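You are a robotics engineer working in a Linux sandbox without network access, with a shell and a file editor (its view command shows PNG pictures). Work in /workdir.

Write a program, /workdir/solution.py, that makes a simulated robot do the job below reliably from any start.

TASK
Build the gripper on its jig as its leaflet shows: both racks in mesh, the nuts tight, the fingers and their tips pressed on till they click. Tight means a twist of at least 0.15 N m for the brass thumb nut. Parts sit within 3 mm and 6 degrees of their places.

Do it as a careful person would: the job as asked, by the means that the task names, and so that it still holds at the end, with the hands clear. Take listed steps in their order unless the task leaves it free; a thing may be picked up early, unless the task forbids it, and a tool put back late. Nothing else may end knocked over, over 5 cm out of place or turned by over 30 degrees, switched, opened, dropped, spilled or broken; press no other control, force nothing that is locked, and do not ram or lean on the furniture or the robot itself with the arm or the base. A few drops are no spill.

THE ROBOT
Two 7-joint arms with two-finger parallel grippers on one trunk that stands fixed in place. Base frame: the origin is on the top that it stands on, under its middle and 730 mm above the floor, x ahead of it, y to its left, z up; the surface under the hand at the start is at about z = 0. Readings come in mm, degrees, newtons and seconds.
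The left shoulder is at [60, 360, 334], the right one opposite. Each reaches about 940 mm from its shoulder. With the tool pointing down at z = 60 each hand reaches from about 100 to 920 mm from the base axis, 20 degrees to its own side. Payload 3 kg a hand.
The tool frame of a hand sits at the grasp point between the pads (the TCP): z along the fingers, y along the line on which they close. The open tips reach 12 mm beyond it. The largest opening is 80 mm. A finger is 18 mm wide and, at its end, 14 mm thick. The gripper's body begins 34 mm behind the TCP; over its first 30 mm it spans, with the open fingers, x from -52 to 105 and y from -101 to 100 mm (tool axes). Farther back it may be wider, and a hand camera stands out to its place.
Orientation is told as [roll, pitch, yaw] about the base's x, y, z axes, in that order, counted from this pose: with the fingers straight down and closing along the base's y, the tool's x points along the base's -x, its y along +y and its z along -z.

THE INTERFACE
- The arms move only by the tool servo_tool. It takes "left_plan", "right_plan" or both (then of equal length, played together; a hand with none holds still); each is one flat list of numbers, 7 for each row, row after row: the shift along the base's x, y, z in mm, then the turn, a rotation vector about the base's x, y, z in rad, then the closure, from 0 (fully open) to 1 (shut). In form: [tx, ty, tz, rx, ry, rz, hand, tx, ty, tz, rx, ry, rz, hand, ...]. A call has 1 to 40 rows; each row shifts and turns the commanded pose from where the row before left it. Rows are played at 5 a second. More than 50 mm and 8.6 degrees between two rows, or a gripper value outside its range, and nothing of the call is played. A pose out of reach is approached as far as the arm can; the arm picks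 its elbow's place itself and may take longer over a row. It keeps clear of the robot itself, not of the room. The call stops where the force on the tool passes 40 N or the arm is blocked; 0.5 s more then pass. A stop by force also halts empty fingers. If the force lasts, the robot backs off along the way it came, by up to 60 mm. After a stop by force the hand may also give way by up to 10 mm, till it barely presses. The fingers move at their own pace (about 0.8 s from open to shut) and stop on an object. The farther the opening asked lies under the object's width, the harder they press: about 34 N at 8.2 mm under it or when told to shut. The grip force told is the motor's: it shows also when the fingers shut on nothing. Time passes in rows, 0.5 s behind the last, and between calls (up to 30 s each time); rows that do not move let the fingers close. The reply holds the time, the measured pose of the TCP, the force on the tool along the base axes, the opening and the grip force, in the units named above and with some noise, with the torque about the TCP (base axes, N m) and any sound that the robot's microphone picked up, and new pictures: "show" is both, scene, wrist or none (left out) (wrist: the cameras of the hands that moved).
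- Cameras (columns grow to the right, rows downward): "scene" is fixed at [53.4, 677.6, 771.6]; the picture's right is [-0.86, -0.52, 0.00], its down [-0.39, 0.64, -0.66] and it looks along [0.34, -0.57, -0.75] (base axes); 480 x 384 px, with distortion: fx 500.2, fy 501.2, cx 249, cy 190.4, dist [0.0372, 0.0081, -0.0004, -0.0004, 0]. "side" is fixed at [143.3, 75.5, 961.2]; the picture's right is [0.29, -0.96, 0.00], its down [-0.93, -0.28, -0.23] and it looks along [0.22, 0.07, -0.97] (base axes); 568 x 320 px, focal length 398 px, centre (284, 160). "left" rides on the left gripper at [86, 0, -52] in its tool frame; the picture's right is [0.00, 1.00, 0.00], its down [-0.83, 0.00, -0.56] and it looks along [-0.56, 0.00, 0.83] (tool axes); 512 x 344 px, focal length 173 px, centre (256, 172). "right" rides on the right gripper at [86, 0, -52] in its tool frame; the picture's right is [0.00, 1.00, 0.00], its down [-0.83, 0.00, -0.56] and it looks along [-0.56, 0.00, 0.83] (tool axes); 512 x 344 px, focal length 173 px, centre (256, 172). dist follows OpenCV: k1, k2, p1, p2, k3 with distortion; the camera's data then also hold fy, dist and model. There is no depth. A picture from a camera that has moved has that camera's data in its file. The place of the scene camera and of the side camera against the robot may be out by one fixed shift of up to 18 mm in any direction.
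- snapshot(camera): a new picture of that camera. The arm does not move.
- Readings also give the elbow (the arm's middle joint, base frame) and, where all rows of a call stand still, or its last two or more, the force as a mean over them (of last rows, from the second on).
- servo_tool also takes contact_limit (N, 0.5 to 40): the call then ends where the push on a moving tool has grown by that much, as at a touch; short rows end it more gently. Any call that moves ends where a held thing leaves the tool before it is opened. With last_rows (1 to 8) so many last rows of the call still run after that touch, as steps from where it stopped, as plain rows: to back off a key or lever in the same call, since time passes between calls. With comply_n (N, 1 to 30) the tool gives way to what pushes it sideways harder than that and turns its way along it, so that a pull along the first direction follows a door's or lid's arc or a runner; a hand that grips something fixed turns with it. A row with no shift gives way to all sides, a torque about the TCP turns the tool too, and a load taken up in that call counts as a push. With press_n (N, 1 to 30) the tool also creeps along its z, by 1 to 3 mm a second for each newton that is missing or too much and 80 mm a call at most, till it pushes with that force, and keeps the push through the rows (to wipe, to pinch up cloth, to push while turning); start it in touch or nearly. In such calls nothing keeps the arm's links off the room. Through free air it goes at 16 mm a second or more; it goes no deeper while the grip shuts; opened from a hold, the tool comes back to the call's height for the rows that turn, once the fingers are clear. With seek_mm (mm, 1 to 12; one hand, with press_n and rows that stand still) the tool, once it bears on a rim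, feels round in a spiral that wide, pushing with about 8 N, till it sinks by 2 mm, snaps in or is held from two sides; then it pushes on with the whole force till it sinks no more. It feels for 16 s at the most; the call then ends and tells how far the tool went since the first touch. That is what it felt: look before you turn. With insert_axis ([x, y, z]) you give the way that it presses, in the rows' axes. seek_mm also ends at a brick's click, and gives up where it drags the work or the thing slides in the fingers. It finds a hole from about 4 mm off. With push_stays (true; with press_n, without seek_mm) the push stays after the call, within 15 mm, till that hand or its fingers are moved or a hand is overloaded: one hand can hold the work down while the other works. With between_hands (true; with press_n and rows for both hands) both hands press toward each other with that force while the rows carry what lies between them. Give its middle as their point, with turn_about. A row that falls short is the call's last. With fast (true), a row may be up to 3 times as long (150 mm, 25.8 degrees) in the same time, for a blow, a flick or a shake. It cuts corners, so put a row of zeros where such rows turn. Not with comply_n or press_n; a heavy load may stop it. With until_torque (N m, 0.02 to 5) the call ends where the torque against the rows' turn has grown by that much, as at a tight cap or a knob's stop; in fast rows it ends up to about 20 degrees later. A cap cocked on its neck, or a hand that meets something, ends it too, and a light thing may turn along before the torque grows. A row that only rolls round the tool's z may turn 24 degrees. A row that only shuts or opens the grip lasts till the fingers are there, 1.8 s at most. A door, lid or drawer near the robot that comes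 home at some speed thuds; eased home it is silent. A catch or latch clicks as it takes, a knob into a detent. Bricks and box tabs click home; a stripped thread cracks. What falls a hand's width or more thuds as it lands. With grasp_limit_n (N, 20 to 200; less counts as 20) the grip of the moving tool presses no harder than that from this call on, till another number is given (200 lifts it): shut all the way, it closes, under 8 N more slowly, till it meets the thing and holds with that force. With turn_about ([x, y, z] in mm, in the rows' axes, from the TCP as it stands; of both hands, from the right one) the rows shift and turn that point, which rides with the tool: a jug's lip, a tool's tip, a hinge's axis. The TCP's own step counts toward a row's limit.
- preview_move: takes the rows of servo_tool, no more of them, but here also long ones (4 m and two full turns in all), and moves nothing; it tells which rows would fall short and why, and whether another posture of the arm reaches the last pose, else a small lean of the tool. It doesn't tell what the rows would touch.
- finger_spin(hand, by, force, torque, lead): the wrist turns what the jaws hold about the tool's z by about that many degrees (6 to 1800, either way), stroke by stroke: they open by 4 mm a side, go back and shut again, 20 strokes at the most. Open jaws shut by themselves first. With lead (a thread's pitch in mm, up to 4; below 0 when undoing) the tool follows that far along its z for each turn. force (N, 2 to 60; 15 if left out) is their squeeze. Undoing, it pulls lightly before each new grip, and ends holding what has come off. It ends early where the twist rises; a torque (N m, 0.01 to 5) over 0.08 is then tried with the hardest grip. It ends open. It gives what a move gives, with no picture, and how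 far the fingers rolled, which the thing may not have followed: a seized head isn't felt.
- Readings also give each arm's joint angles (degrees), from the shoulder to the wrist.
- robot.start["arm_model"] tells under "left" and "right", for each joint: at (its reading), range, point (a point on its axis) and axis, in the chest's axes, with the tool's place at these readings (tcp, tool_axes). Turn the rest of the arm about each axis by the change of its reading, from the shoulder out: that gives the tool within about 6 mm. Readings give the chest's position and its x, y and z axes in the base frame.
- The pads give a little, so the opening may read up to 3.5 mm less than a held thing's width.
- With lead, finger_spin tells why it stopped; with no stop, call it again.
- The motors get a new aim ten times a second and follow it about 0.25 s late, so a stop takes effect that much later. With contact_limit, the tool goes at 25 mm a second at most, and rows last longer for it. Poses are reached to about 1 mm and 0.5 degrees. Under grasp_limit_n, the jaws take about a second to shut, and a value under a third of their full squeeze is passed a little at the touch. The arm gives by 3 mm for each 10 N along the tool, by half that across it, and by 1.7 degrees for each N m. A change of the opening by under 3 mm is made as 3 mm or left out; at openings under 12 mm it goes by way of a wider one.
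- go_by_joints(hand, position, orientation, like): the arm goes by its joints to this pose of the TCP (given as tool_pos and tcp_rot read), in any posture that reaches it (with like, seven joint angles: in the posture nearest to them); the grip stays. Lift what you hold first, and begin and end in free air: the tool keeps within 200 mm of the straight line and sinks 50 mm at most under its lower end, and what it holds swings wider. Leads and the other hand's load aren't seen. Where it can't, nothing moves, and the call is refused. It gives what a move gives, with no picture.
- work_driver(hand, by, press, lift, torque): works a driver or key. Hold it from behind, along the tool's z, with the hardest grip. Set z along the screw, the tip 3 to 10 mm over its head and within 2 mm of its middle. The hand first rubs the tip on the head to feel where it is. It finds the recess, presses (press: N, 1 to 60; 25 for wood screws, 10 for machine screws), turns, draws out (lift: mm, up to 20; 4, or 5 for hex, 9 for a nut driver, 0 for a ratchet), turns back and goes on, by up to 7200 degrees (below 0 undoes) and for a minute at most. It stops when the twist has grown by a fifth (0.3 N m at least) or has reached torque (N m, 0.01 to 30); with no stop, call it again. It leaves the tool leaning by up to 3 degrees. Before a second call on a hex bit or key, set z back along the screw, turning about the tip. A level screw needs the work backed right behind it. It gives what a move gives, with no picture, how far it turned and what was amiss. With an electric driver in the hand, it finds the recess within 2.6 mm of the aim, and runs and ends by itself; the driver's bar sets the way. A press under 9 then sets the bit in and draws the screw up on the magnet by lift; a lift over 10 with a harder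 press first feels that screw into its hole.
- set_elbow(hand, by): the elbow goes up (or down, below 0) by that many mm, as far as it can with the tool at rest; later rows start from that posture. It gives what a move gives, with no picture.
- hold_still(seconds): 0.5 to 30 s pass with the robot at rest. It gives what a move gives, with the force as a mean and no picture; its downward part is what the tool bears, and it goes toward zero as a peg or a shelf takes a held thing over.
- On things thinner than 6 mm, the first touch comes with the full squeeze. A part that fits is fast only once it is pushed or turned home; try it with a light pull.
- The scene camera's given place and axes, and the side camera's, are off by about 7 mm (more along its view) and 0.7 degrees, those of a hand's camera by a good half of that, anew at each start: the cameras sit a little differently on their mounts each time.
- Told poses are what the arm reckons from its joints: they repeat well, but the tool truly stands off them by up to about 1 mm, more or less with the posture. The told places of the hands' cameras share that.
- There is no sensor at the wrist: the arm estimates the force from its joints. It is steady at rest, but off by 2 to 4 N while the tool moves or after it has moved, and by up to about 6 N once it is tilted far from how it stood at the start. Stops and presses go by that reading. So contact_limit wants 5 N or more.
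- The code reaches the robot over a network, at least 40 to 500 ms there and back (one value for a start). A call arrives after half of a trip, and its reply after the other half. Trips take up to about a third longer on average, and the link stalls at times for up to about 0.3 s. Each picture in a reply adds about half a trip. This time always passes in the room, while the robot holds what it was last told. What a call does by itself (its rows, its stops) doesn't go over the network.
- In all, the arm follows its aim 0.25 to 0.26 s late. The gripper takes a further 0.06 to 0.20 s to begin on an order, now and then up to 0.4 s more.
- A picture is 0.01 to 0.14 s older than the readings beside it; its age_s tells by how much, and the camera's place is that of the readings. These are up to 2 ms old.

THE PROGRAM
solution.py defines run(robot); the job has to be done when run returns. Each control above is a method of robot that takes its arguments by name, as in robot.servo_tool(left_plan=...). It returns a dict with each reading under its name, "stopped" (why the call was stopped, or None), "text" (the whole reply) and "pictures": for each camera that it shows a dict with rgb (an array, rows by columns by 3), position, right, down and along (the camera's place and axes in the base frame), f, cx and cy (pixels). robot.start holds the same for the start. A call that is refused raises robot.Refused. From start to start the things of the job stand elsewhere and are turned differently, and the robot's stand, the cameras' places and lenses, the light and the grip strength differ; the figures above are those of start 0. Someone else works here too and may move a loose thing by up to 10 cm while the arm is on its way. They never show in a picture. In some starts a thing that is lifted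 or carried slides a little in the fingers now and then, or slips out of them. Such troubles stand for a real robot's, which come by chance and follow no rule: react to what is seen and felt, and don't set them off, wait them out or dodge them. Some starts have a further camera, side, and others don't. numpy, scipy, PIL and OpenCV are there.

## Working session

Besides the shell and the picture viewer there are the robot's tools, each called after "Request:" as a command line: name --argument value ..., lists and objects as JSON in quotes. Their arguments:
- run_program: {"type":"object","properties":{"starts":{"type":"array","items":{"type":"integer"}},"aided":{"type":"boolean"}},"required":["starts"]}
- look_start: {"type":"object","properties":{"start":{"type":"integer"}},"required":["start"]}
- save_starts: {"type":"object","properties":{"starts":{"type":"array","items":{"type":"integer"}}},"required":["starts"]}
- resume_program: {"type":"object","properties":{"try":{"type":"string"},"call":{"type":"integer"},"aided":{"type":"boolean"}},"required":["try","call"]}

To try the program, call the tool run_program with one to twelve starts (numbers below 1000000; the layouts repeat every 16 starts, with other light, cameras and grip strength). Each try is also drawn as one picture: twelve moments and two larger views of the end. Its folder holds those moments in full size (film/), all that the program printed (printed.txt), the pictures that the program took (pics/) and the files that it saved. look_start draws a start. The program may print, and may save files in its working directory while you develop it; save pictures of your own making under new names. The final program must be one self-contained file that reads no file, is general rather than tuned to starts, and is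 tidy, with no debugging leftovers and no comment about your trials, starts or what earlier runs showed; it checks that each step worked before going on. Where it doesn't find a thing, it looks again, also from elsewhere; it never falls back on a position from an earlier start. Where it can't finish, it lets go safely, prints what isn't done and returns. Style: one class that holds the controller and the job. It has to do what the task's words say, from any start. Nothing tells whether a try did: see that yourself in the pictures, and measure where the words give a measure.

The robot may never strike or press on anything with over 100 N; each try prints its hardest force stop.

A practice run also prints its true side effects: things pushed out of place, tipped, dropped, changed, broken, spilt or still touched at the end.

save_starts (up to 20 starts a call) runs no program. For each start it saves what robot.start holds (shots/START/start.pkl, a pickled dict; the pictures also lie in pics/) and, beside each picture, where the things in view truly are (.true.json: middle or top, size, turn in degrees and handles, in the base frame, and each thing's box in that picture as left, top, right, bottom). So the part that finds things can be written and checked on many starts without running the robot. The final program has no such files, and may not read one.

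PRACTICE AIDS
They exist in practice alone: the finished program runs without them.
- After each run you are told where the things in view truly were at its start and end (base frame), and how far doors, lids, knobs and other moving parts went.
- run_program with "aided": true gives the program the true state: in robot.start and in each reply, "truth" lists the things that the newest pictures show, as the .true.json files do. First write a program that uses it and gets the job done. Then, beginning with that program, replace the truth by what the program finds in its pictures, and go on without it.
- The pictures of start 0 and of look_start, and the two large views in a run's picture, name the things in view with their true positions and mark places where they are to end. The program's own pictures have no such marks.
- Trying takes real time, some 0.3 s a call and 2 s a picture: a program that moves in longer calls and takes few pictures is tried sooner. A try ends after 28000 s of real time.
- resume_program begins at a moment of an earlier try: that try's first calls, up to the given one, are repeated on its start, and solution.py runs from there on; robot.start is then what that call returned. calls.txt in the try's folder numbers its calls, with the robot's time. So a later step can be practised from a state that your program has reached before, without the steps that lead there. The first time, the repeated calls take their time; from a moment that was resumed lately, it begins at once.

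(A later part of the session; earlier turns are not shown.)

```bash
cd /workdir/dev; wc -l *.py | tail -40; cat build.sh; cat ../rep.sh; cat f_job.py
```

```text
    15 m8.py
    11 m9.py
    98 meas.py
    20 mkres.py
    18 mksurv.py
    28 mods.py
    12 mont.py
    11 s1.py
    22 s2.py
    13 s3.py
    23 s4.py
    32 s5.py
    42 s6.py
     8 s7.py
     7 sv.py
    17 sv2.py
     5 t1.py
    49 t10.py
    30 t2.py
    16 t3.py
    15 t4.py
    23 t5.py
    27 t6.py
    15 t7.py
    14 t8.py
    19 t9.py
     5 u1.py
    15 u2.py
     8 u3.py
    10 u4.py
    35 x_collect.py
    85 x_debug.py
    19 x_drop.py
    21 x_probe.py
    18 x_resume.py
    15 x_survey.py
    25 y1.py
     6 y2.py
    20 y3.py
  2789 total
#!/bin/sh
cd /workdir/dev; cat a_geom.py b_parts.py c_vision.py c_search.py d_arm.py d_kinds.py "$@" > ../solution.py
#!/bin/sh
# rep.sh RUNPREFIX : troubles of each run
for d in /workdir/runs/$1*; do echo "== $(basename $d) done $(grep -c ^DONE $d/log.txt) $(grep ^DONE $d/log.txt | tail -1 | grep -o 't=.*')"; grep -E "^(PRINT|DROP |Traceback|  lose|  rest|  FLIP|.*Error)|passed its limit|heard: pop|ROUGH|out of reach" $d/log.txt | sed 's/PRINT Trying again://; s/agreed//; s/  */ /g' | cut -c1-${W:-130} | uniq | head -${N:-16}; done

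    # ------------------------------------------------------------ planning

    def efforts(self, grips, places, chosen, relief, setting=None, gap=RELEASE, floor=0):
        """What it costs to hold a part at the places by the chosen grips, as an array [hand, place, grip].
        `setting` is the part's kind, if it is to be set down on the bench there."""
        exact = (places[:, None] @ grips.tools[chosen]).reshape(-1, 4, 4)
        tools = eased(setting, places, grips.tools[chosen]).reshape(-1, 4, 4) if setting else exact
        openings = np.tile(np.round(grips.widths[chosen] + gap), len(places))
        costs = np.tile(grips.costs[chosen], len(places)) / 2 + (lean_of(tools) / 60) ** 2 + (lean_of(exact) - lean_of(tools)) / 12
        for opening in np.unique(openings):
            costs[openings == opening] += crowding(relief, tools[openings == opening], int(opening), floor)
        result = np.full((2, len(places), len(chosen)), np.inf)
        for row, (hand, side) in zip(result, SIDES.items()):
            across = -side * tools[:, 1, 3]
            own = np.where(across < 480, costs + 3 * ramp(across, 300, 480), np.inf)
            own[own < np.inf] += awkwardness(self.arms[hand], relief, tools[own < np.inf], 50)
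            row[:, chosen] = own.reshape(len(places), -1)
        return result

    def takes(self, part, relief, chosen=None):
        """What it costs to take the part where it lies, as an array [hand, twin, grip]."""
        kind, floor = part.kind, part.pose[2, 3] * (part.pose[2, 2] > 0.99)
        chosen = np.ones_like(kind.grips.final) if chosen is None else chosen
        change = np.array([0.7 * (hand != self.hand) for hand in SIDES])[:, None, None]
        return self.efforts(kind.grips, part.pose @ kind.twins, chosen, relief, gap=GAP, floor=floor) + change + part.demerits

    def places(self):
        """Where each part is to end, by its step's name."""
        places = {'jig': self.built['jig'].pose}
        for name, _, seat, offset in self.steps:
            places[name] = places[seat] @ offset
        return places

    def finished(self, heights, count=None):
        """The map with the first `count` steps' parts drawn in at their places."""
        for name, kind, _, _ in self.steps[:count]:
            draw(heights, kind.body, self.places()[name], 1)
        return heights

    def free_places(self, part, rests):
        """Poses in which the part could be set down in the rests, at roomy spots of the mat that lie well apart."""
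        room = CELL * cv2.distanceTransform(np.uint8(self.mat & (make_relief(self.heights(part)).bare == 0)), cv2.DIST_L2, 3)
        spots = MAP_CORNER + CELL * (np.moveaxis(np.indices(MAP_SIZE), 0, -1) + 0.5)
        away = np.linalg.norm(spots - self.built['jig'].pose[:2, 3] + [80, 0], axis=2)
        cramped = ramp(np.linalg.norm(np.abs(spots) - np.abs(self.arms['left'].points[0, :2]), axis=2), 260, 160)
        merit = np.where(room > part.body.radius + 10, np.minimum(room, 90) - away / 8 - 50 * cramped, -np.inf)
        found = []
        while len(found) < 7 and merit.max() > -np.inf:
            found.append(spots[np.unravel_index(merit.argmax(), MAP_SIZE)])
            merit[np.linalg.norm(spots - found[-1], axis=2) < 80] = -np.inf
        return np.array([shift(*spot, 0) @ turn(EZ, a) @ shift(*-apply(rest, part.body.middle)[:2], 0) @ rest
                         for spot in found for a in range(0, 360, 30) for rest in rests]).reshape(-1, 4, 4)

    def plans(self, part, goal):
        """Ways to take the part, best first: straight to its goal, or else to a spot where a better grip is possible."""
        kind, grips, relief = part.kind, part.kind.grips, make_relief(self.heights(part))
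        fitting = self.efforts(grips, goal @ kind.twins, grips.final, relief)
        onward = fitting.min(1, keepdims=True)
        for hand, twin, grip in cheapest(self.takes(part, relief, np.isfinite(onward).any((0, 1))) + onward, 5):
            twins = kind.twins[[i for i, in cheapest(fitting[hand, :, grip], 3)]]
            yield make_plan(hand, kind.twins[twin], grips, grip, twins=twins)
        taking, (_, holds, sets) = self.takes(part, relief), usable_grips(kind)
        for _ in range(3):
            yield from self.detours(part, taking, onward, relief)
            fit_for = (holds & np.isfinite(onward).any((0, 1))).any(1)
            onward = np.where(sets[fit_for].any(0), 0, np.inf)[None, None]

    def detours(self, part, taking, onward, relief):
        """Plans that set the part down elsewhere, judged also by the grips that could follow there."""
        kind, grips = part.kind, part.kind.grips
        rests, holds, sets = usable_grips(kind)
        wanted, first = np.isfinite(onward).any((0, 1)), taking.min(1, keepdims=True)
        shared = sets & np.isfinite(first).any((0, 1)) & (holds & wanted).any(1, keepdims=True)
        places = self.free_places(part, rests[shared.any(1)][:3])
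        if not len(places):
            return
        chosen = np.isin(np.arange(len(wanted)), cheapest(np.where(shared.any(0), first.min((0, 1)), np.inf), 24))
        setting = first + self.efforts(grips, places, chosen, relief, kind)
        total, twins = np.full_like(setting, np.inf), kind.twins[::kind.folds // 6 or 1]
        for count, (i,) in enumerate(cheapest(setting.min((0, 2)), 120)):
            then = (self.efforts(grips, places[i] @ twins, wanted, relief, gap=GAP) + onward).min((1, 2))
            total[:, i] = setting[:, i] + np.minimum(then, then[::-1] + 0.7)[:, None]
            if count > 22 and np.isfinite(total).any((0, 2)).sum() > 8:
                break
        for hand, grip in cheapest(total.min(1), 4):
            yield make_plan(hand, kind.twins[taking[hand, :, grip].argmin()], grips, grip,
                            spots=[places[i] for i, in cheapest(total[hand, :, grip], 6)])

    def rough_plans(self, part):
        """Plans that only get a part out of a corner: they grip it at any angle, and it turns between the pads."""
        grips = rough_grips(part.kind, part.pose)
        costs = self.efforts(grips, part.pose[None], grips.widths < 80 - GAP, make_relief(self.heights(part)), gap=GAP)
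        for hand, _, grip in cheapest(costs + np.random.default_rng(part.doubts).random(costs.shape), 6):
            yield make_plan(hand, np.eye(4), grips, grip, rough=True)

    def places_for_held(self):
        """Places where the hand could set down what it holds, best first, and last of all where that came from."""
        part, relief = self.held.part, make_relief(self.heights())
        grip = SimpleNamespace(tools=inverse(self.held.pose)[None], widths=np.array([self.held.width]), costs=np.zeros(1))
        places = self.free_places(part, usable_grips(part.kind)[0])
        if len(places):
            costs = self.efforts(grip, places, np.ones(1, bool), relief, part.kind)[list(SIDES).index(self.hand), :, 0]
            yield from (places[i] for i, in cheapest(costs, 8))
        yield self.held.source

    # ------------------------------------------------------------ taking and setting down

    def approach(self, tool, height, opening=None):
        """Goes to `height` over the tool pose by way of a second viewpoint. Returns both pictures, or None."""
        wide, low = make_relief(self.with_margin(self.heights())).wide, raised(tool, height)
        for x, y in ((-50, 20), (0, 50), (0, -50), (0, 0)):
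            aside = shift(*(tool[:2, :2] @ (x, y)), 35) @ low
            aside = raised(aside, max(0, 14 - clearance(wide, aside[None], self.riders(opening))[0]))
            if aside[2, 3] < low[2, 3] + (120 if x or y else 300) and self.travel(aside, [low, tool], opening):
                views = [self.look()]
                self.check_loose(views[0], tool[:3, 3])
                return views + [self.look()] if self.travel(low) else None
        return None

    def check_loose(self, view, point):
        """Notes the loose parts near the point that are no longer where they were. An empty hand stops for that."""
        for part in self.loose:
            if part.pose is not None and np.linalg.norm(part.pose[:2, 3] - point[:2]) < 200:
                hiders = self.things(part) + [(TRUNK, np.eye(4))]
                shown = len(visible_edges(part.body, part.pose, view, hiders + [(part.body, part.pose)])[0])
                pull = stiffness([2, 2, 1, 1, 1, 4])
                if shown > 0.35 * len(part.body.points) and fit_pose(part.body.alone, part.pose, [view], pull, (4, 3, 2), hiders)[1] < 0.3:
                    self.lose(part, part.pose[:3, 3])
                    if not self.held:
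                        raise Trouble('a %s is not where it was' % part.kind.name)

    def refit(self, part, views):
        """Fits a loose part's pose anew. Raises Trouble if it isn't there."""
        part.pose, agreed = fit_lying(part.kind, part.pose, views, (6, 4, 3, 2, 1.5, 1.5), self.things(part))
        if agreed < max(0.45 - 0.06 * part.doubts, 0.3):
            self.lose(part, part.pose[:3, 3])
            raise Trouble('a %s is not where it was' % part.kind.name)

    def study(self, part):
        """Looks closely at what the survey can't tell: how a pinion's teeth stand, which way a tip's socket faces."""
        if part.studied or part.kind.name not in ('pinion', 'tip'):
            return
        middle, relief = apply(part.pose, part.body.middle), make_relief(self.heights())
        hands = [hand for hand in (self.hand, *SIDES) if self.vantages(hand, relief, middle, 0, 0, 130)]
        self.use(hands[0] if hands else self.hand)
        views = list(self.look_at(middle, [(0, 0, 130)])) or list(self.look_at(middle, [(0, 20, 170), (180, 20, 170)]))
        if not views:
            raise Trouble("the %s can't be seen from near" % part.kind.name)
        if part.kind.name == 'pinion':
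            self.refit(part, views)
            part.pose = part.pose @ turn(EZ, tooth_turn(views, part.pose))
        else:
            self.find_socket(part, middle, views)
        part.studied = True

    def find_socket(self, part, middle, views):
        """Turns a tip's pose so that its socket is on the side that looks hollow."""
        about, hiders = shift(*part.body.middle), self.things(part)
        guesses = [part.pose @ about @ turn(EX, a) @ inverse(about) for a in (0, 90, 180, 270)]
        floor = apply(part.pose, part.body.hull)[:, 2].min()
        guesses = [raised(p, floor - apply(p, part.body.hull)[:, 2].min()) for p in guesses]
        fits = sorted((fit_lying(part.kind, p, views, (5, 3, 2, 1.5), hiders) for p in guesses), key=lambda fit: -fit[1])
        if fits[0][1] < max(0.45 - 0.06 * part.doubts, 0.3):
            self.lose(part, middle)
            raise Trouble('a tip is not where it was')
        doubts = []
        for p, agreed in fits:
            wishes = [(np.degrees(np.arctan2(-p[1, 2], -p[0, 2])), 48 if p[2, 2] > -0.5 else 5, 120)] * int(p[2, 2] < 0.5)
            shades = [face_shade(view, fit_lying(part.kind, p, [view], (3, 2, 1.5), hiders)[0], hiders)
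                      for view in self.look_at(middle, wishes)]
            doubts.append(next((shade for shade in shades if shade), 0.75 + fits[0][1] - agreed))
            if doubts[-1] < 0.62:
                break
        part.pose = fits[int(np.argmin(doubts))][0]

    def take(self, part, plan):
        """Grips the part and lifts it. False if the arm can't get there. A like grip counts as worse from now on."""
        grips, grip, width = part.kind.grips, plan.grip, plan.width
        part.demerits[plan.hand] += 0.6 * ramp(np.sum(grips.tools[:, :3, :3] * grip[:3, :3], axis=(1, 2)), 2.85, 3)
        self.use(list(SIDES)[plan.hand])
        views = self.approach(part.pose @ plan.twin @ grip, 30, width + GAP)
        if not views:
            return False
        self.refit(part, views)
        tool = part.pose @ plan.twin @ grip
        if np.linalg.norm(difference(raised(tool, 30), self.tool()) * [1, 1, 1, 40, 40, 40]) > 16:
            raise Trouble('the %s lies otherwise than thought' % part.kind.name)
        self.move(raised(tool, 30))
        self.settle(raised(tool, 30))
        if self.lower(24, 4, 8) or self.lower(self.tool()[2, 3] - tool[2, 3]):
            self.move(raised(self.aim, 1.5))
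            if self.tool()[2, 3] > tool[2, 3] + 4:
                raise Trouble('the fingers met something over the %s' % part.kind.name)
        slip = difference(np.eye(4), inverse(self.tool()) @ tool) * [1, 0, 1, 0, 1, 0]
        self.set_opening(0)
        if not (4 if plan.rough else width - 4.5) < self.opening() < width + 2.5:
            self.set_opening(width + GAP)
            raise Trouble("the %s wasn't gripped well" % part.kind.name)
        self.held = SimpleNamespace(part=part, pose=nudged(np.eye(4), slip) @ inverse(grip), width=width,
                                    opening=self.opening(), source=part.pose @ plan.twin, down=-tool[2, :3])
        part.pose = None
        self.move(raised(self.aim, 15), 5)
        return True

    def refit_held(self, view):
        """Fits the held part's pose in the hand anew. Raises Trouble if it has slid too far, or can't be made out."""
        held, to_tool = self.held, inverse(view.tool)
        riding = SimpleNamespace(**{**vars(view), 'camera': to_tool @ view.camera,
                                    'hiders': [(b, to_tool @ p) for b, p in view.hiders[:-1]]})
        group = [(held.part.body, held.pose)]
        ray = unit((apply(held.pose, held.part.body.middle) - riding.camera[:3, 3]) * [1, 0, 1])
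        pull = stiffness([0.6, 0.3, 0.1, 0.15, 0.15, 0.4], np.array([np.cross(EY, ray), EY, ray]).T)
        downs = unit(np.array([held.down, -view.tool[2, :3]]) * [1, 0, 1])
        slides = [shift(*far * down) for down in downs[downs @ ray < 0.9] for far in range(4, 22)]
        slide = max(slides, key=lambda p: agreement([edge_equations(group, p, riding, 1.5)]), default=np.eye(4))
< truncated lines 263-264 >
...           for p in (np.eye(4), slide))
        slid = better > max(agreed + 0.08, 0.35)
        held.pose = (slide if slid else change) @ held.pose
        firm = better > 0.6 and apply(held.pose, held.part.body.hull)[:, 2].min() < 3
        if not firm if slid else agreed < 0.3:
            raise Trouble('the %s has slid in the fingers' % held.part.kind.name)

    def release(self):
        """Lets go of the held part where it is, and lifts the hand off it."""
        held, self.held = self.held, None
        held.part.pose = self.tool() @ held.pose
        self.set_opening(held.width + RELEASE)
        self.move(raised(self.aim, 30), 10)

    def set_down(self, spots=()):
        """Sets the held part down on the bench, at one of the spots if the arm gets there."""
        part, grip, source = self.held.part, inverse(self.held.pose), self.held.source
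        for place in chain(spots, self.places_for_held()):
            tool = eased(part.kind, place[None], grip[None])[0, 0]
            if self.travel(raised(tool, 22), [tool, raised(tool, 70)]):
                if self.lower(16, 2.5) or self.lower(10, 1.2, 5):
                    self.move(raised(self.aim, 0.5))
                self.release()
                foot = part.body.hull[apply(part.pose, part.body.hull)[:, 2].argmin()]
                part.pose = shift(*(apply(part.pose, foot) - apply(place, foot))[:2], 0) @ place
                part.studied &= source[2, :3] @ place[2, :3] > 0.99
                return
        raise Trouble('no place to set the %s down' % part.kind.name)

    def move_aside(self, part):
        """Takes a part to a spot where it is out of the way, and within reach to the end. Tells whether it did."""
        self.study(part)
        taking, relief = self.takes(part, make_relief(self.heights(part))), make_relief(self.finished(self.heights(part)))
        for plan in chain(self.detours(part, taking, np.zeros_like(part.demerits), relief), self.rough_plans(part)):
            if self.take(part, plan):
                self.set_down(plan.spots)
                if plan.rough:
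                    self.lose(part, part.pose[:3, 3])
                return True
        return False

    def hemmed_in(self):
        """The loose parts that no hand could take once the assembly has grown to where they are wanted."""
        for part in self.loose:
            count = max(i for i, step in enumerate(self.steps) if step[1] is part.kind)
            if part.pose is not None and np.linalg.norm(part.pose[:2, 3] - self.built['jig'].pose[:2, 3]) < 200:
                if self.takes(part, make_relief(self.finished(self.heights(part), count))).min() == np.inf:
                    yield part

    # ------------------------------------------------------------ fitting

    def refit_assembly(self, views, seat=None, newest=None):
        """Fits all that is built and can't slide as one, and then the seat of the next part and the jaws by themselves."""
        jaws = [part for names in JAWS for part in self.jaw(names)]
        group, pull = self.assembly(newest, *jaws), stiffness([1.5, 1.5, 1.5, 0.3, 0.3, 0.5])
        hiders = [(part.body, part.pose) for part in [newest, *jaws] if part]
        self.move_assembly(fit_pose(group, self.jig_as_seen[self.hand], views, pull, (3, 2, 1.5, 1.5), hiders)[0])
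        if seat and all(seat is not other for other in (self.built['jig'], *jaws)):
            seat.pose, _ = fit_seated(seat, seat.pose, views, self.things(seat))
        for names in JAWS * bool(jaws):
            jaw, places = self.jaw(names), self.places()
            group = [(part.body, inverse(places[names[0]]) @ places[name]) for part, name in zip(jaw, names)]
            p, _ = fit_jaw(group, places[names[0]], jaw[0].pose, views, self.things(*jaw))
            for part, (_, offset) in zip(jaw, group):
                part.pose = p @ offset

    def jaw(self, names):
        """A rack and what sits on it, once the cover holds the racks in."""
        return [self.built[name] for name in names if name in self.built and 'cover' in self.built]

    def tool_over(self, place, height):
        return place @ shift(0, 0, height) @ inverse(self.held.pose)

    def height_over(self, place):
        return (inverse(place) @ self.tool() @ self.held.pose)[2, 3]

    def sink(self, place, height, step):
        """Lowers the held part along its seat's axis to that height. Tells whether it touched before."""
        goal = shift(*place[:3, 2] * min(height - self.height_over(place), -0.1)) @ self.aim
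        return bool(self.play(line(self.aim, goal, step), contact_limit=6))

    def push(self, place, force, **options):
        self.play([], 10, press_n=force, insert_axis=(-place[:3, 2]).tolist(), **options)

    def line_up(self, seat, offset, views):
        """Brings the held part just over its place, going by the pictures. Returns that place."""
        entry = self.held.part.kind.entry
        self.refit_held(views[-1])
        self.refit_assembly(views, seat)
        self.move(self.tool_over(seat.pose @ offset, entry + 20), 10)
        if self.sink(seat.pose @ offset, entry + 5, 3):
            raise Trouble('the %s met something over its place' % self.held.part.kind.name)
        self.play([], 2)
        views = [views[0], self.look()]
        self.refit_held(views[-1])
        self.refit_assembly(views, seat)
        self.settle(self.tool_over(seat.pose @ offset, entry + 5))
        return seat.pose @ offset

    def insert(self, place):
        """Lets the held part down into its place, feeling for the way in where it catches. Tells whether it is in."""
        kind, self.clicked = self.held.part.kind, False
        deep = 8.2 if kind.name == 'nut' else kind.entry - 5 if kind.press else 1.8
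        if not any(self.sink(place, height, step) for height, step in ((kind.entry - 3, 1.2), (3, 2.5), (-3.5, 1.2))):
            return self.clicked
        for force, width in ((8, 3), (12, 4))[:1 if kind.press else 2]:
            if self.height_over(place) > deep:
                self.push(place, force, seek_mm=width)
        if not -4.5 < self.height_over(place) <= deep:
            return False
        for force in (kind.press, 30) * bool(kind.press):
            if not self.clicked:
                self.push(place, force)
        return self.clicked or not kind.press

    def roll_to(self, angle, **options):
        """Turns the hand about its own axis till its last joint stands at that angle from its middle."""
        arm = self.arms[self.hand]
        now = self.reading[self.hand + '_joint angles'][6] - np.degrees(arm.low[6] + arm.high[6]) / 2
        by = angle - now * np.sign(arm.axes[6] @ arm.tool[:3, 2])
        count = int(abs(by) / 23) + 1
        return self.play([self.aim @ turn(EZ, by * (i + 1) / count) for i in range(count)], 1, **options)

    def start_thread(self, place):
        """Gives the held nut its first turn. One that has sunk down the stud without meeting a thread is upside down."""
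        if self.height_over(place) < 2:
            over = shift(*2 * NUT.middle) @ turn(EX, 180)
            self.held.pose, self.held.source = self.held.pose @ over, self.held.source @ over
            raise Trouble('the nut is upside down')
        self.roll_to(STROKE / 2)

    def tighten(self, nut, place):
        """Runs the nut down its stud, and on till the pads have slipped on it for some strokes. Tells whether it is tight."""
        point, hard = np.r_[nut.pose[:2, 3], place[2, 3] + 21.7], 0
        for stroke in range(20):
            self.set_opening(27)
            self.roll_to(-STROKE / 2)
            upright = pose(point, Rotation.align_vectors([-place[:3, 2]], [self.aim[:3, 2]])[0].as_matrix() @ self.aim[:3, :3])
            if self.play(line(self.aim, upright, 4), contact_limit=8):
                raise Trouble('the fingers met something over the nut')
            self.settle(upright)
            self.set_opening(0)
            if self.opening() < 15:
                break
            hard = hard + 1 if self.roll_to(STROKE / 2, until_torque=TIGHT) else 0
            if hard:
                self.roll_to(STROKE / 2)
            if hard >= 4 and stroke >= 10:
                break
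        self.set_opening(27)
        self.roll_to(0)
        self.move(raised(self.aim, 30), 10)
        return hard > 0

    def fit(self, name, seat, offset, twins):
        """Fits the held part on its seat and lets go. False if the arm can't get there or the part won't go in."""
        part = self.held.part
        for twin in [*twins, *twins][:3]:
            views = self.approach(self.tool_over(seat.pose @ offset @ twin, 0), part.kind.entry + 20)
            if views and self.insert(self.line_up(seat, offset @ twin, views)):
                if part.kind.name == 'nut':
                    self.start_thread(seat.pose @ offset)
                self.release()
                tight = part.kind.name != 'nut' or self.tighten(part, seat.pose @ offset)
                self.built[name] = self.loose.pop([other is part for other in self.loose].index(True))
                if not self.sits(part, seat, offset):
                    self.loose.append(self.built.pop(name))
                    raise Trouble("the %s doesn't sit in its place" % name)
                self.remarks += ['the %s may not be tight' % name] * (not tight)
                return True
            if views:
                self.back_out(part.kind.entry + 10)
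        return False

    def sits(self, part, seat, offset):
        """Looks whether a part that was just let go sits on its seat, if need be also from elsewhere."""
        views, heights = [], np.arange(0, part.kind.entry + 3, 3)
        around = self.look_at(apply(seat.pose @ offset, part.body.middle), [(bearing, 40, 150) for bearing in (180, 270, 90)])
        for view in chain([self.look()], around):
            views.append(view)
            self.refit_assembly(views, seat, part)
            goal = seat.pose @ offset
            part.pose, agreed = fit_seated(part, goal, views, self.things(part), heights if len(views) > 1 else (0,))
            error = difference(np.eye(4), inverse(goal) @ part.pose)
            if agreed > 0.45 and np.linalg.norm(error[int(part.kind.play[0] > 1):3]) < 2.5:
                return True
        if agreed < 0.35:
            self.lose(part, goal[:3, 3])
        return agreed >= 0.35 and abs(error[2]) < 2

    def centre_jaws(self):
        """Measures where the racks have slid to, and draws one back by its tip. Done when both are in place."""
        middle = apply(self.built['jig'].pose, (0, 0, 100))
        self.refit_assembly(list(self.look_at(middle, [(180, 15, 170), (180, 45, 150)])) or [self.look()])
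        places = self.places()
        slid, rack, tip = max((((inverse(places[rack]) @ self.built[rack].pose)[0, 3], rack, tip) for rack, _, tip in JAWS),
                              key=lambda one: abs(one[0]))
        if abs(slid) < 1.5:
            return True
        for a in (0, 180):
            tool = pose(apply(self.built[tip].pose, (0, 0, 16)), (places[tip] @ turn(EZ, a) @ DOWN)[:3, :3])
            if self.travel(raised(tool, 30), [tool], 36):
                self.settle(raised(tool, 30))
                if not self.lower(30, 3):
                    self.set_opening(22)
                    self.play(line(self.aim, shift(*-slid * places[rack][:3, 0]) @ self.aim, 1.5), 2, contact_limit=15)
                self.set_opening(36)
                self.back_out()
                return False
        self.use(next(hand for hand in SIDES if hand != self.hand))
        return False

    # ------------------------------------------------------------ the job

    def persist(self, work, tries):
        """Does the work till it tells that it is done. After a trouble the hand backs out and is emptied."""
        for _ in range(tries):
            try:
                self.free_arm()
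                if self.held:
                    self.set_down()
                if self.lost_at is not None:
                    self.find_again()
                if work():
                    return True
            except (Trouble, self.robot.Refused) as trouble:
                print('Trying again: %s.' % trouble)
                self.back_out()
        return False

    def back_out(self, height=30):
        self.aim = self.tool()
        with suppress(Trouble):
            self.play(line(self.aim, raised(self.aim, height), 10), 2)

    def make_room(self):
        """Moves aside a part that the assembly would hem in. Done when there is none that can be moved."""
        return not any(self.move_aside(part) for part in self.hemmed_in())

    def work_on(self, name, kind, seat, offset):
        """Brings a part of the kind a move nearer to its place. Done when it sits there."""
        if name in self.built:
            return True
        if all(part.pose is None for part in self.loose if part.kind is kind):
            self.find_again()
        placed = [part for part in self.loose if part.pose is not None]
        parts = sorted((part for part in placed if part.kind is kind), key=lambda part: part.demerits.max() > 2.5)
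        for part in parts:
            self.study(part)
            for plan in self.plans(part, self.built[seat].pose @ offset):
                if self.take(part, plan):
                    if self.fit(name, self.built[seat], offset, plan.twins):
                        return True
                    self.set_down(plan.spots)
                    return False
        for part, other in product(parts, placed):
            if 0 < np.linalg.norm(other.pose[:2, 3] - part.pose[:2, 3]) < 150:
                with_it, without = (self.takes(part, make_relief(self.heights(*gone))) for gone in ([part], [part, other]))
                if np.isfinite(without).sum() > np.isfinite(with_it).sum() and self.move_aside(other):
                    return False
        if any(self.move_aside(part) for part in parts):
            return False
        for part in parts:
            self.lose(part, part.pose[:3, 3])
        raise Trouble('no way to take a %s' % kind.name if parts else 'no %s was found' % kind.name)

    def build(self):
        try:
            self.survey()
            self.persist(self.make_room, 6)
            if all(self.persist(lambda: self.work_on(*step), 15) for step in self.steps):
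                if not self.persist(self.centre_jaws, 8):
                    self.remarks.append('the racks may have slid from their places')
        except (Trouble, self.robot.Refused) as trouble:
            print('Giving up: %s.' % trouble)
        self.persist(lambda: self.park() or True, 2)
        self.remarks += ["the %s isn't fitted" % name for name, *_ in self.steps if name not in self.built]
        print('Not done: %s.' % '; '.join(self.remarks) if self.remarks else 'The gripper is built.')


def run(robot):
    GripperBuilder(robot).build()
```

```bash
cd /workdir/dev; cat e_motion.py
```

```text
# ---------------------------------------------------------------- the controller and the job

PARKED = {'left': shift(330, 640, 380) @ turn(EZ, 30) @ DOWN, 'right': shift(350, -520, 380) @ turn(EZ, -30) @ DOWN}
SURVEY = [(430, 520, 0, 25), (430, 320, 0, 25), (430, 120, 0, 25), (430, -80, 0, 25),
          (200, -110, 0, 34), (220, 100, 0, 34), (250, 300, 0, 34), (220, 500, 20, 34)]
UNSEEN = body([box(0, 900, -800, 900, 0, 70), box(545, 900, -800, 900, 0, 140), box(600, 900, -800, 900, 0, 265)], 2000)
JAWS = [[side + name for name in (' rack', ' finger', ' tip')] for side in ('first', 'second')]
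GAP, RELEASE = 9, 7
TIGHT, STROKE = 0.15, 274


class Trouble(Exception):
    """A step didn't work."""


class GripperBuilder:
    """Builds the gripper on its jig, part by part."""

    def __init__(self, robot):
        self.robot, self.reading = robot, robot.start
        chest = np.array(robot.start['chest position'], float)
        self.arms = {hand: make_arm(robot.start['arm_model'][hand], chest) for hand in SIDES}
        self.lens = inverse(self.tool('left')) @ told_place(robot.start['pictures']['left'])
        self.hand, self.aim, self.closure = 'left', self.tool('left'), 0.0
        self.mounts, self.jig_as_seen, self.remarks, self.trail = {}, {}, [], []
        self.steps = make_steps()
        self.loose = [SimpleNamespace(kind=kind, body=kind.body, pose=None, studied=False, doubts=0,
                                      demerits=np.zeros((2, 1, len(kind.grips.tools)))) for _, kind, _, _ in self.steps]
        self.built, self.held, self.lost_at, self.clicked, self.searches = {}, None, None, False, 0
        self.ground, self.mat = np.zeros(MAP_SIZE, np.float32), np.zeros(MAP_SIZE, bool)
        draw(self.ground, UNSEEN, np.eye(4), 4)

    # ------------------------------------------------------------ readings and plain moves

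    def tool(self, hand=None):
        hand = hand or self.hand
        turned = Rotation.from_euler('xyz', self.reading[hand + '_tcp_rot'], degrees=True).as_matrix()
        return pose(self.reading[hand + '_tool_pos'], turned) @ DOWN

    def opening(self):
        return self.reading[self.hand + '_gripper_width']

    def play(self, path, rest=0, **options):
        """Plays the poses as rows, then `rest` still ones. Returns why the arm stopped early, or None."""
        path = list(path) + [path[-1] if len(path) else self.aim] * rest
        for i in range(0, len(path), 40):
            rows = plan_rows(self.aim, path[i:i + 40], self.closure)
            self.reading = self.robot.servo_tool(**{self.hand + '_plan': rows}, **options)
            self.aim = self.tool() if self.reading['stopped'] or 'press_n' in options else path[i:i + 40][-1]
            self.clicked |= 'snap' in self.reading['text'] or 'click' in self.reading['text']
            if self.held and self.opening() < self.held.opening - 4:
                part, self.held = self.held.part, None
                self.lose(part, self.aim[:3, 3])
                raise Trouble('the %s slipped out of the fingers' % part.kind.name)
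            if self.reading['stopped']:
                return self.reading['stopped']
        return None

    def lose(self, part, point):
        """Notes that a part has to be looked for, and round which point of the bench."""
        part.pose, part.doubts, self.lost_at = None, part.doubts + 1, point * [1, 1, 0]

    def move(self, goal, step=20):
        if self.play(line(self.aim, goal, step, step / 5), 2):
            raise Trouble('the arm was stopped on its way')

    def settle(self, goal):
        """Brings the tool's reading onto the goal by aiming past it."""
        for _ in range(4):
            error = difference(self.tool(), goal)
            if np.linalg.norm(error[:2]) < 0.25 and np.degrees(np.linalg.norm(error[3:])) < 0.3:
                return
            self.move(nudged(self.aim, error), 10)

    def lower(self, depth, step=1.5, limit=6):
        """Goes straight down. Tells whether something was touched."""
        return depth > 0 and bool(self.play(line(self.aim, raised(self.aim, -depth), step), contact_limit=limit))

    def set_opening(self, width):
        self.closure = float(np.clip(1 - width / 80, 0, 1))
        self.play([], 2)

    def in_reach(self, path):
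        path = path[::-1][::len(path) // 40 + 1][::-1]
        try:
            reply = self.robot.preview_move(**{self.hand + '_plan': plan_rows(self.aim, path, self.closure)})
        except self.robot.Refused:
            return False
        return 'fall short' not in reply['text']

    def things(self, *without):
        """All that stands on the bench, as (body, pose)."""
        return [(t.body, t.pose) for t in [*self.built.values(), *self.loose]
                if t.pose is not None and all(t is not other for other in without)]

    def heights(self, *without):
        heights = self.ground.copy()
        for b, p in self.things(*without):
            draw(heights, b, p, 1)
        return heights

    def with_margin(self, heights):
        """An empty hand keeps over the height of the parts everywhere, since someone may have moved one."""
        return heights if self.held else np.maximum(heights, 55)

    def riders(self, opening=None):
        """Points on what the hand holds and on the hand, while it goes over to that opening; in tool axes."""
        points = hand_points(*np.unique(np.linspace(self.opening(), opening or self.opening(), 3).round()))
        if not self.held:
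            return points
        b = self.held.part.body
        return np.r_[points, apply(self.held.pose, np.r_[b.points, b.hull])]

    def routes(self, goal, points):
        """Ways to the goal, as their corners: up, across at a height that clears the bench, and down."""
        arm, start = self.arms[self.hand], self.aim
        relief = make_relief(self.with_margin(self.heights()))
        now, (end,) = np.radians(self.reading[self.hand + '_joint angles']), postures(arm, goal[None])[0]
        count = int(max(np.abs(end - now).max() / 0.1, np.linalg.norm(goal[:3, 3] - start[:3, 3]) / 12)) + 2
        shares = np.linspace(0, 1, count)[:, None]
        seeds = now + shares * (end - now)
        arc = forward(arm, seeds)[2]
        first, last = difference(arc[0], start), difference(arc[-1], goal)
        arc = np.array([nudged(p, (1 - s) * first + s * last) for p, s in zip(arc, shares)])
        chord = start[:3, 3] + shares * (goal[:3, 3] - start[:3, 3])
        for bow, bulge in ((0, 0), (1, 0), (1, 70), (0, 150)):
            swing = arc.copy()
            swing[:, :2, 3] = chord[:, :2] + bow * (arc[:, :2, 3] - chord[:, :2])
            swing[:, 0, 3] += bulge * 4 * shares[:, 0] * (1 - shares[:, 0])
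            swing[:, 2, 3] = chord[:, 2]
            joints, reached = solve(arm, swing, seeds, 12)
            room = np.minimum(clearance(relief.wide, swing, points) - (24 if self.held else 14),
                              wrist_clearance(relief.wrist, arm, joints) - 10)
            swing[:, 2, 3] = upper_hull(chord[:, 2] - np.minimum(room, 0))
            joints, reached = solve(arm, swing, joints, 12)
            if reached[1:].all() and swing[:, 2, 3].max() < 480 and joints[:, 3].max() < max(np.radians(170), now[3] + 0.02):
                yield [swing[0], *swing[::-1][:-1:3][::-1], goal]

    def travel(self, goal, onward=(), opening=None):
        """Goes to the goal clear of all on the bench, if it and the poses onward are in reach. Tells whether it went.
        The fingers go to the opening once they are clear."""
        for corners in self.routes(goal, self.riders(opening)):
            if self.in_reach([*corners, *onward]):
                if opening and abs(opening - self.opening()) > 2 and corners[0][2, 3] > self.aim[2, 3] + 1:
                    self.move(corners[0])
                self.closure = 1 - opening / 80 if opening else self.closure
                self.trail = self.trail[-12:] + corners[:-1]
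                steps = [(20, 6)] + [(40, 8)] * (len(corners) - 2) + [(15, 4)]
                if self.play([p for a, b, step in zip([self.aim] + corners, corners, steps) for p in line(a, b, *step)], 2):
                    raise Trouble('the arm was stopped on its way')
                return True
        return False

    def use(self, hand):
        """Parks the hand at work if it is another, and makes sure that the new one's camera is known."""
        if hand != self.hand:
            self.park()
            self.hand, self.aim, self.closure, self.trail = hand, self.tool(hand), 0.0, []
        if hand not in self.mounts and self.built:
            self.calibrate()

    def free_arm(self):
        """Goes back the way it came for as long as the arm has no way to its parking place."""
        while self.trail and not any(map(self.in_reach, self.routes(PARKED[self.hand], self.riders()))):
            self.move(self.trail.pop())

    def park(self):
        self.free_arm()
        if not self.travel(PARKED[self.hand], opening=None if self.held else 80):
            raise Trouble('no way to park the %s arm' % self.hand)

    # ------------------------------------------------------------ looking

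    def look(self):
        picture = self.robot.snapshot(camera=self.hand)['pictures'][self.hand]
        view = make_view(picture, self.mounts.get(self.hand, np.eye(4)), self.tool(), self.opening())
        if self.held:
            view.hiders.append((self.held.part.body, view.tool @ self.held.pose))
        return view

    def vantages(self, hand, relief, point, bearing, slant, distance):
        """Tool poses, best first, from which the camera sees the point at about that bearing, slant and distance."""
        tools, costs = [], []
        for yaw, lean, farther, off in product(range(0, 360, 20), (-20, 0, 20, 40), (0, 45, 100), (0, -25, 25)):
            ray = apply(turn(EZ, bearing + off) @ turn(EY, slant), -EZ)
            turned = turn(EZ, bearing + yaw) @ turn(EY, lean) @ DOWN
            right, down, along = ray @ (turned @ self.lens)[:3, :3]
            if abs(right) < 0.8 * along and -0.7 * along < down < (0.4 - abs(right)) * along:
                tools.append(pose(point - (distance + farther) * ray - apply(turned, self.lens[:3, 3]), turned[:3, :3]))
                costs.append(farther / 60 + abs(off) / 50 + abs(lean) / 60 + abs(right) + 0.5 * max(-down - 0.2, 0))
        tools = np.array(tools)
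        costs = np.array(costs) + crowding(relief, raised(tools, -15), 80, 15) * 2
        tools, costs = tools[costs < np.inf], costs[costs < np.inf]
        costs += 3 * awkwardness(self.arms[hand], relief, tools, 0)
        return [tools[i] for i in np.argsort(costs)[:4] if costs[i] < np.inf]

    def look_at(self, point, wishes):
        """Pictures of the point from each (bearing, slant, distance) that the arm can get to, one by one."""
        relief = make_relief(self.heights())
        for wish in wishes:
            if any(self.travel(tool, [raised(tool, 50)], 80) for tool in self.vantages(self.hand, relief, point, *wish)):
                yield self.look()

    def assembly(self, *without):
        return [(t.body, inverse(self.built['jig'].pose) @ t.pose) for t in self.built.values()
                if all(t is not other for other in without)]

    def move_assembly(self, jig):
        change = jig @ np.linalg.inv(self.built['jig'].pose)
        for thing in self.built.values():
            thing.pose = change @ thing.pose

    def calibrate(self):
        """Finds how the camera truly sits on the hand, from pictures of the jig taken all round it."""
        jig = self.built['jig'].pose
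        wishes = [(180, 10, 210), (250, 40, 170), (310, 25, 150), (180, 45, 150), (110, 40, 170), (50, 25, 150)]
        views = list(self.look_at(apply(jig, (0, 0, 40)), wishes))
        fits = [fit_mount(self.assembly(), jig, views, shift(0, 0, z)) for z in (0, -10, 10) if len(views) > 2]
        jig, mount, agreed = max(fits, key=lambda fit: fit[2], default=(None, None, 0))
        if agreed < 0.4:
            raise Trouble("the %s hand's pictures don't show the jig as expected" % self.hand)
        self.mounts[self.hand], self.jig_as_seen[self.hand] = mount, jig
        self.move_assembly(jig)

    def sweep(self, offset, height):
        """Pictures of the whole bench from above."""
        views = []
        for x, y, yaw, lean in SURVEY:
            turned = turn(EZ, yaw) @ turn(EY, lean) @ DOWN
            eye = np.array([x + offset[0], y + offset[1], height])
            if self.travel(pose(eye - apply(turned, self.lens[:3, 3]), turned[:3, :3]), opening=4):
                views.append(self.look())
        return views

    def survey(self):
        """Finds the jig, the leaflet's stand and the parts, and maps the bench."""
        self.hand, self.aim = 'right', self.tool('right')
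        self.use('left')
        views = []
        for offset, height in (((0, 0), 280), ((-30, 70), 330)):
            views += self.sweep(offset, height)
            if not self.built:
                self.find_jig(views)
            if self.built:
                self.use('left')
                for view in views:
                    view.camera = view.told @ self.mounts['left']
                volume = self.bench_volume(views)
                self.find_parts(volume, views)
                if all(part.pose is not None for part in self.loose):
                    break
        if not self.built:
            raise Trouble("the jig wasn't found")
        self.map_bench(volume, views)

    def find_jig(self, views):
        places = search(make_volume(views, (150, -300), (600, 600)), make_template(JIG, np.eye(4)), 'any', 180, 3)
        fits = [(score, *fit_pose(JIG.alone, p, views, stiffness([8, 8, 1, 0.3, 0.3, 5]), sway=2)) for score, p in places]
        score, p, _ = max(fits, key=lambda fit: fit[0] + fit[2], default=(0, None, 0))
        if score > 0.7:
            self.built['jig'] = SimpleNamespace(body=JIG, pose=p)

    def bench_volume(self, views):
        x, y = self.built['jig'].pose[:2, 3]
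        return make_volume(views, (0, max(y - 450, -780)), (x + 230, min(y + 370, 940)))

    def find_parts(self, volume, views, fallen=False):
        """Gives a place to the loose parts that have none, where the pictures show one of their kind."""
        found, jig = [], self.built['jig'].pose[:3, 3]
        for kind in {part.kind.name: part.kind for part in self.loose if part.pose is None}.values():
            rests = list(kind.rests if fallen else kind.rests[:1])
            for score, p in likely_poses(volume, kind, rests + [raised(rests[0], BLOCK_HEIGHT)] * (kind.name == 'cover'), 5):
                p, agreed = fit_lying(kind, p, views, (2.5, 2, 1.5), sway=1)
                if agreed > 0.4 and score + agreed > 1.05 and p[1, 3] > jig[1] - 345:
                    found.append((score + agreed, kind, p))
        for _, kind, p in sorted(found, key=lambda one: -one[0]):
            part = next((part for part in self.loose if part.kind is kind and part.pose is None), None)
            points = apply(p, kind.body.points)
            if part and all(np.mean(depth_outside(b, apply(inverse(q), points)) < 3) < 0.3 for b, q in self.things()):
                part.pose, part.studied = p, False

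    def map_bench(self, volume, views):
        """Replaces the cautious first map by what was seen. The neighbour's side is left well alone."""
        stand = find_leaflet(volume, views)
        if stand is None:
            raise Trouble("the leaflet's stand wasn't found")
        self.ground[:] = 0
        draw(self.ground, LEAFLET, stand, 1.5)
        beside = shift(*self.built['jig'].pose[:2, 3], 0)
        draw(self.ground, NEIGHBOUR, beside)
        first = np.round((volume.corner - MAP_CORNER) / CELL).astype(int)
        piece = tuple(slice(i, i + n) for i, n in zip(first, volume.spots.shape))
        known = make_relief(self.heights()).bare[piece]
        self.ground[piece] = np.maximum(self.ground[piece], strange_heights(volume, known))
        self.mat[piece] = ((volume.filled[0] < 0.5) | (widened(known, 8) > 0)) & (volume.spots[..., 1] > beside[1, 3] - 280)

    def find_again(self):
        """Looks for the parts without a place: round where one was lost, else all over the bench, and then from near."""
        point, self.lost_at = self.lost_at, None
        missing = [part for part in self.loose if part.pose is None]
        if point is not None:
            views = list(self.look_at(point, [(180, 5, 260), (270, 30, 250), (90, 30, 250), (180, 35, 230)]))
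            self.find_parts(self.bench_volume(views), views, fallen=True)
        if any(part.pose is None for part in missing):
            self.use('left')
            self.searches += 1
            views = self.sweep(apply(turn(EZ, 130 * self.searches), (0, 40, 0)), 260 + 35 * (self.searches % 3))
            self.find_parts(self.bench_volume(views), views, fallen=True)
        for part in missing:
            if part.pose is not None:
                self.tell_rest(part)

    def tell_rest(self, part):
        """Tells from near on which side a part has come to lie."""
        middle, kind, hiders = apply(part.pose, part.body.middle), part.kind, self.things(part)
        views = list(self.look_at(middle, [(180, 45, 140), (270, 45, 140), (90, 45, 140), (0, 10, 140)]))
        if len(views) > 1:
            volume, starts = make_volume(views, middle[:2] - 90, middle[:2] + 90), [part.pose]
            starts += [p for _, p in likely_poses(volume, kind, kind.rests, 3)
                       if np.linalg.norm(apply(p, part.body.middle)[:2] - middle[:2]) < 20]
            fits = [fit_lying(kind, p, views, (5, 3, 2, 1.5), hiders) for p in starts]
            glint = 0.14 * (kind.name == 'nut')    # the edges of a nut's collar are lost in its shine
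            part.pose, _ = max(fits, key=lambda fit: fit[1] + glint * (fit[0][2, 2] < -0.9))
```

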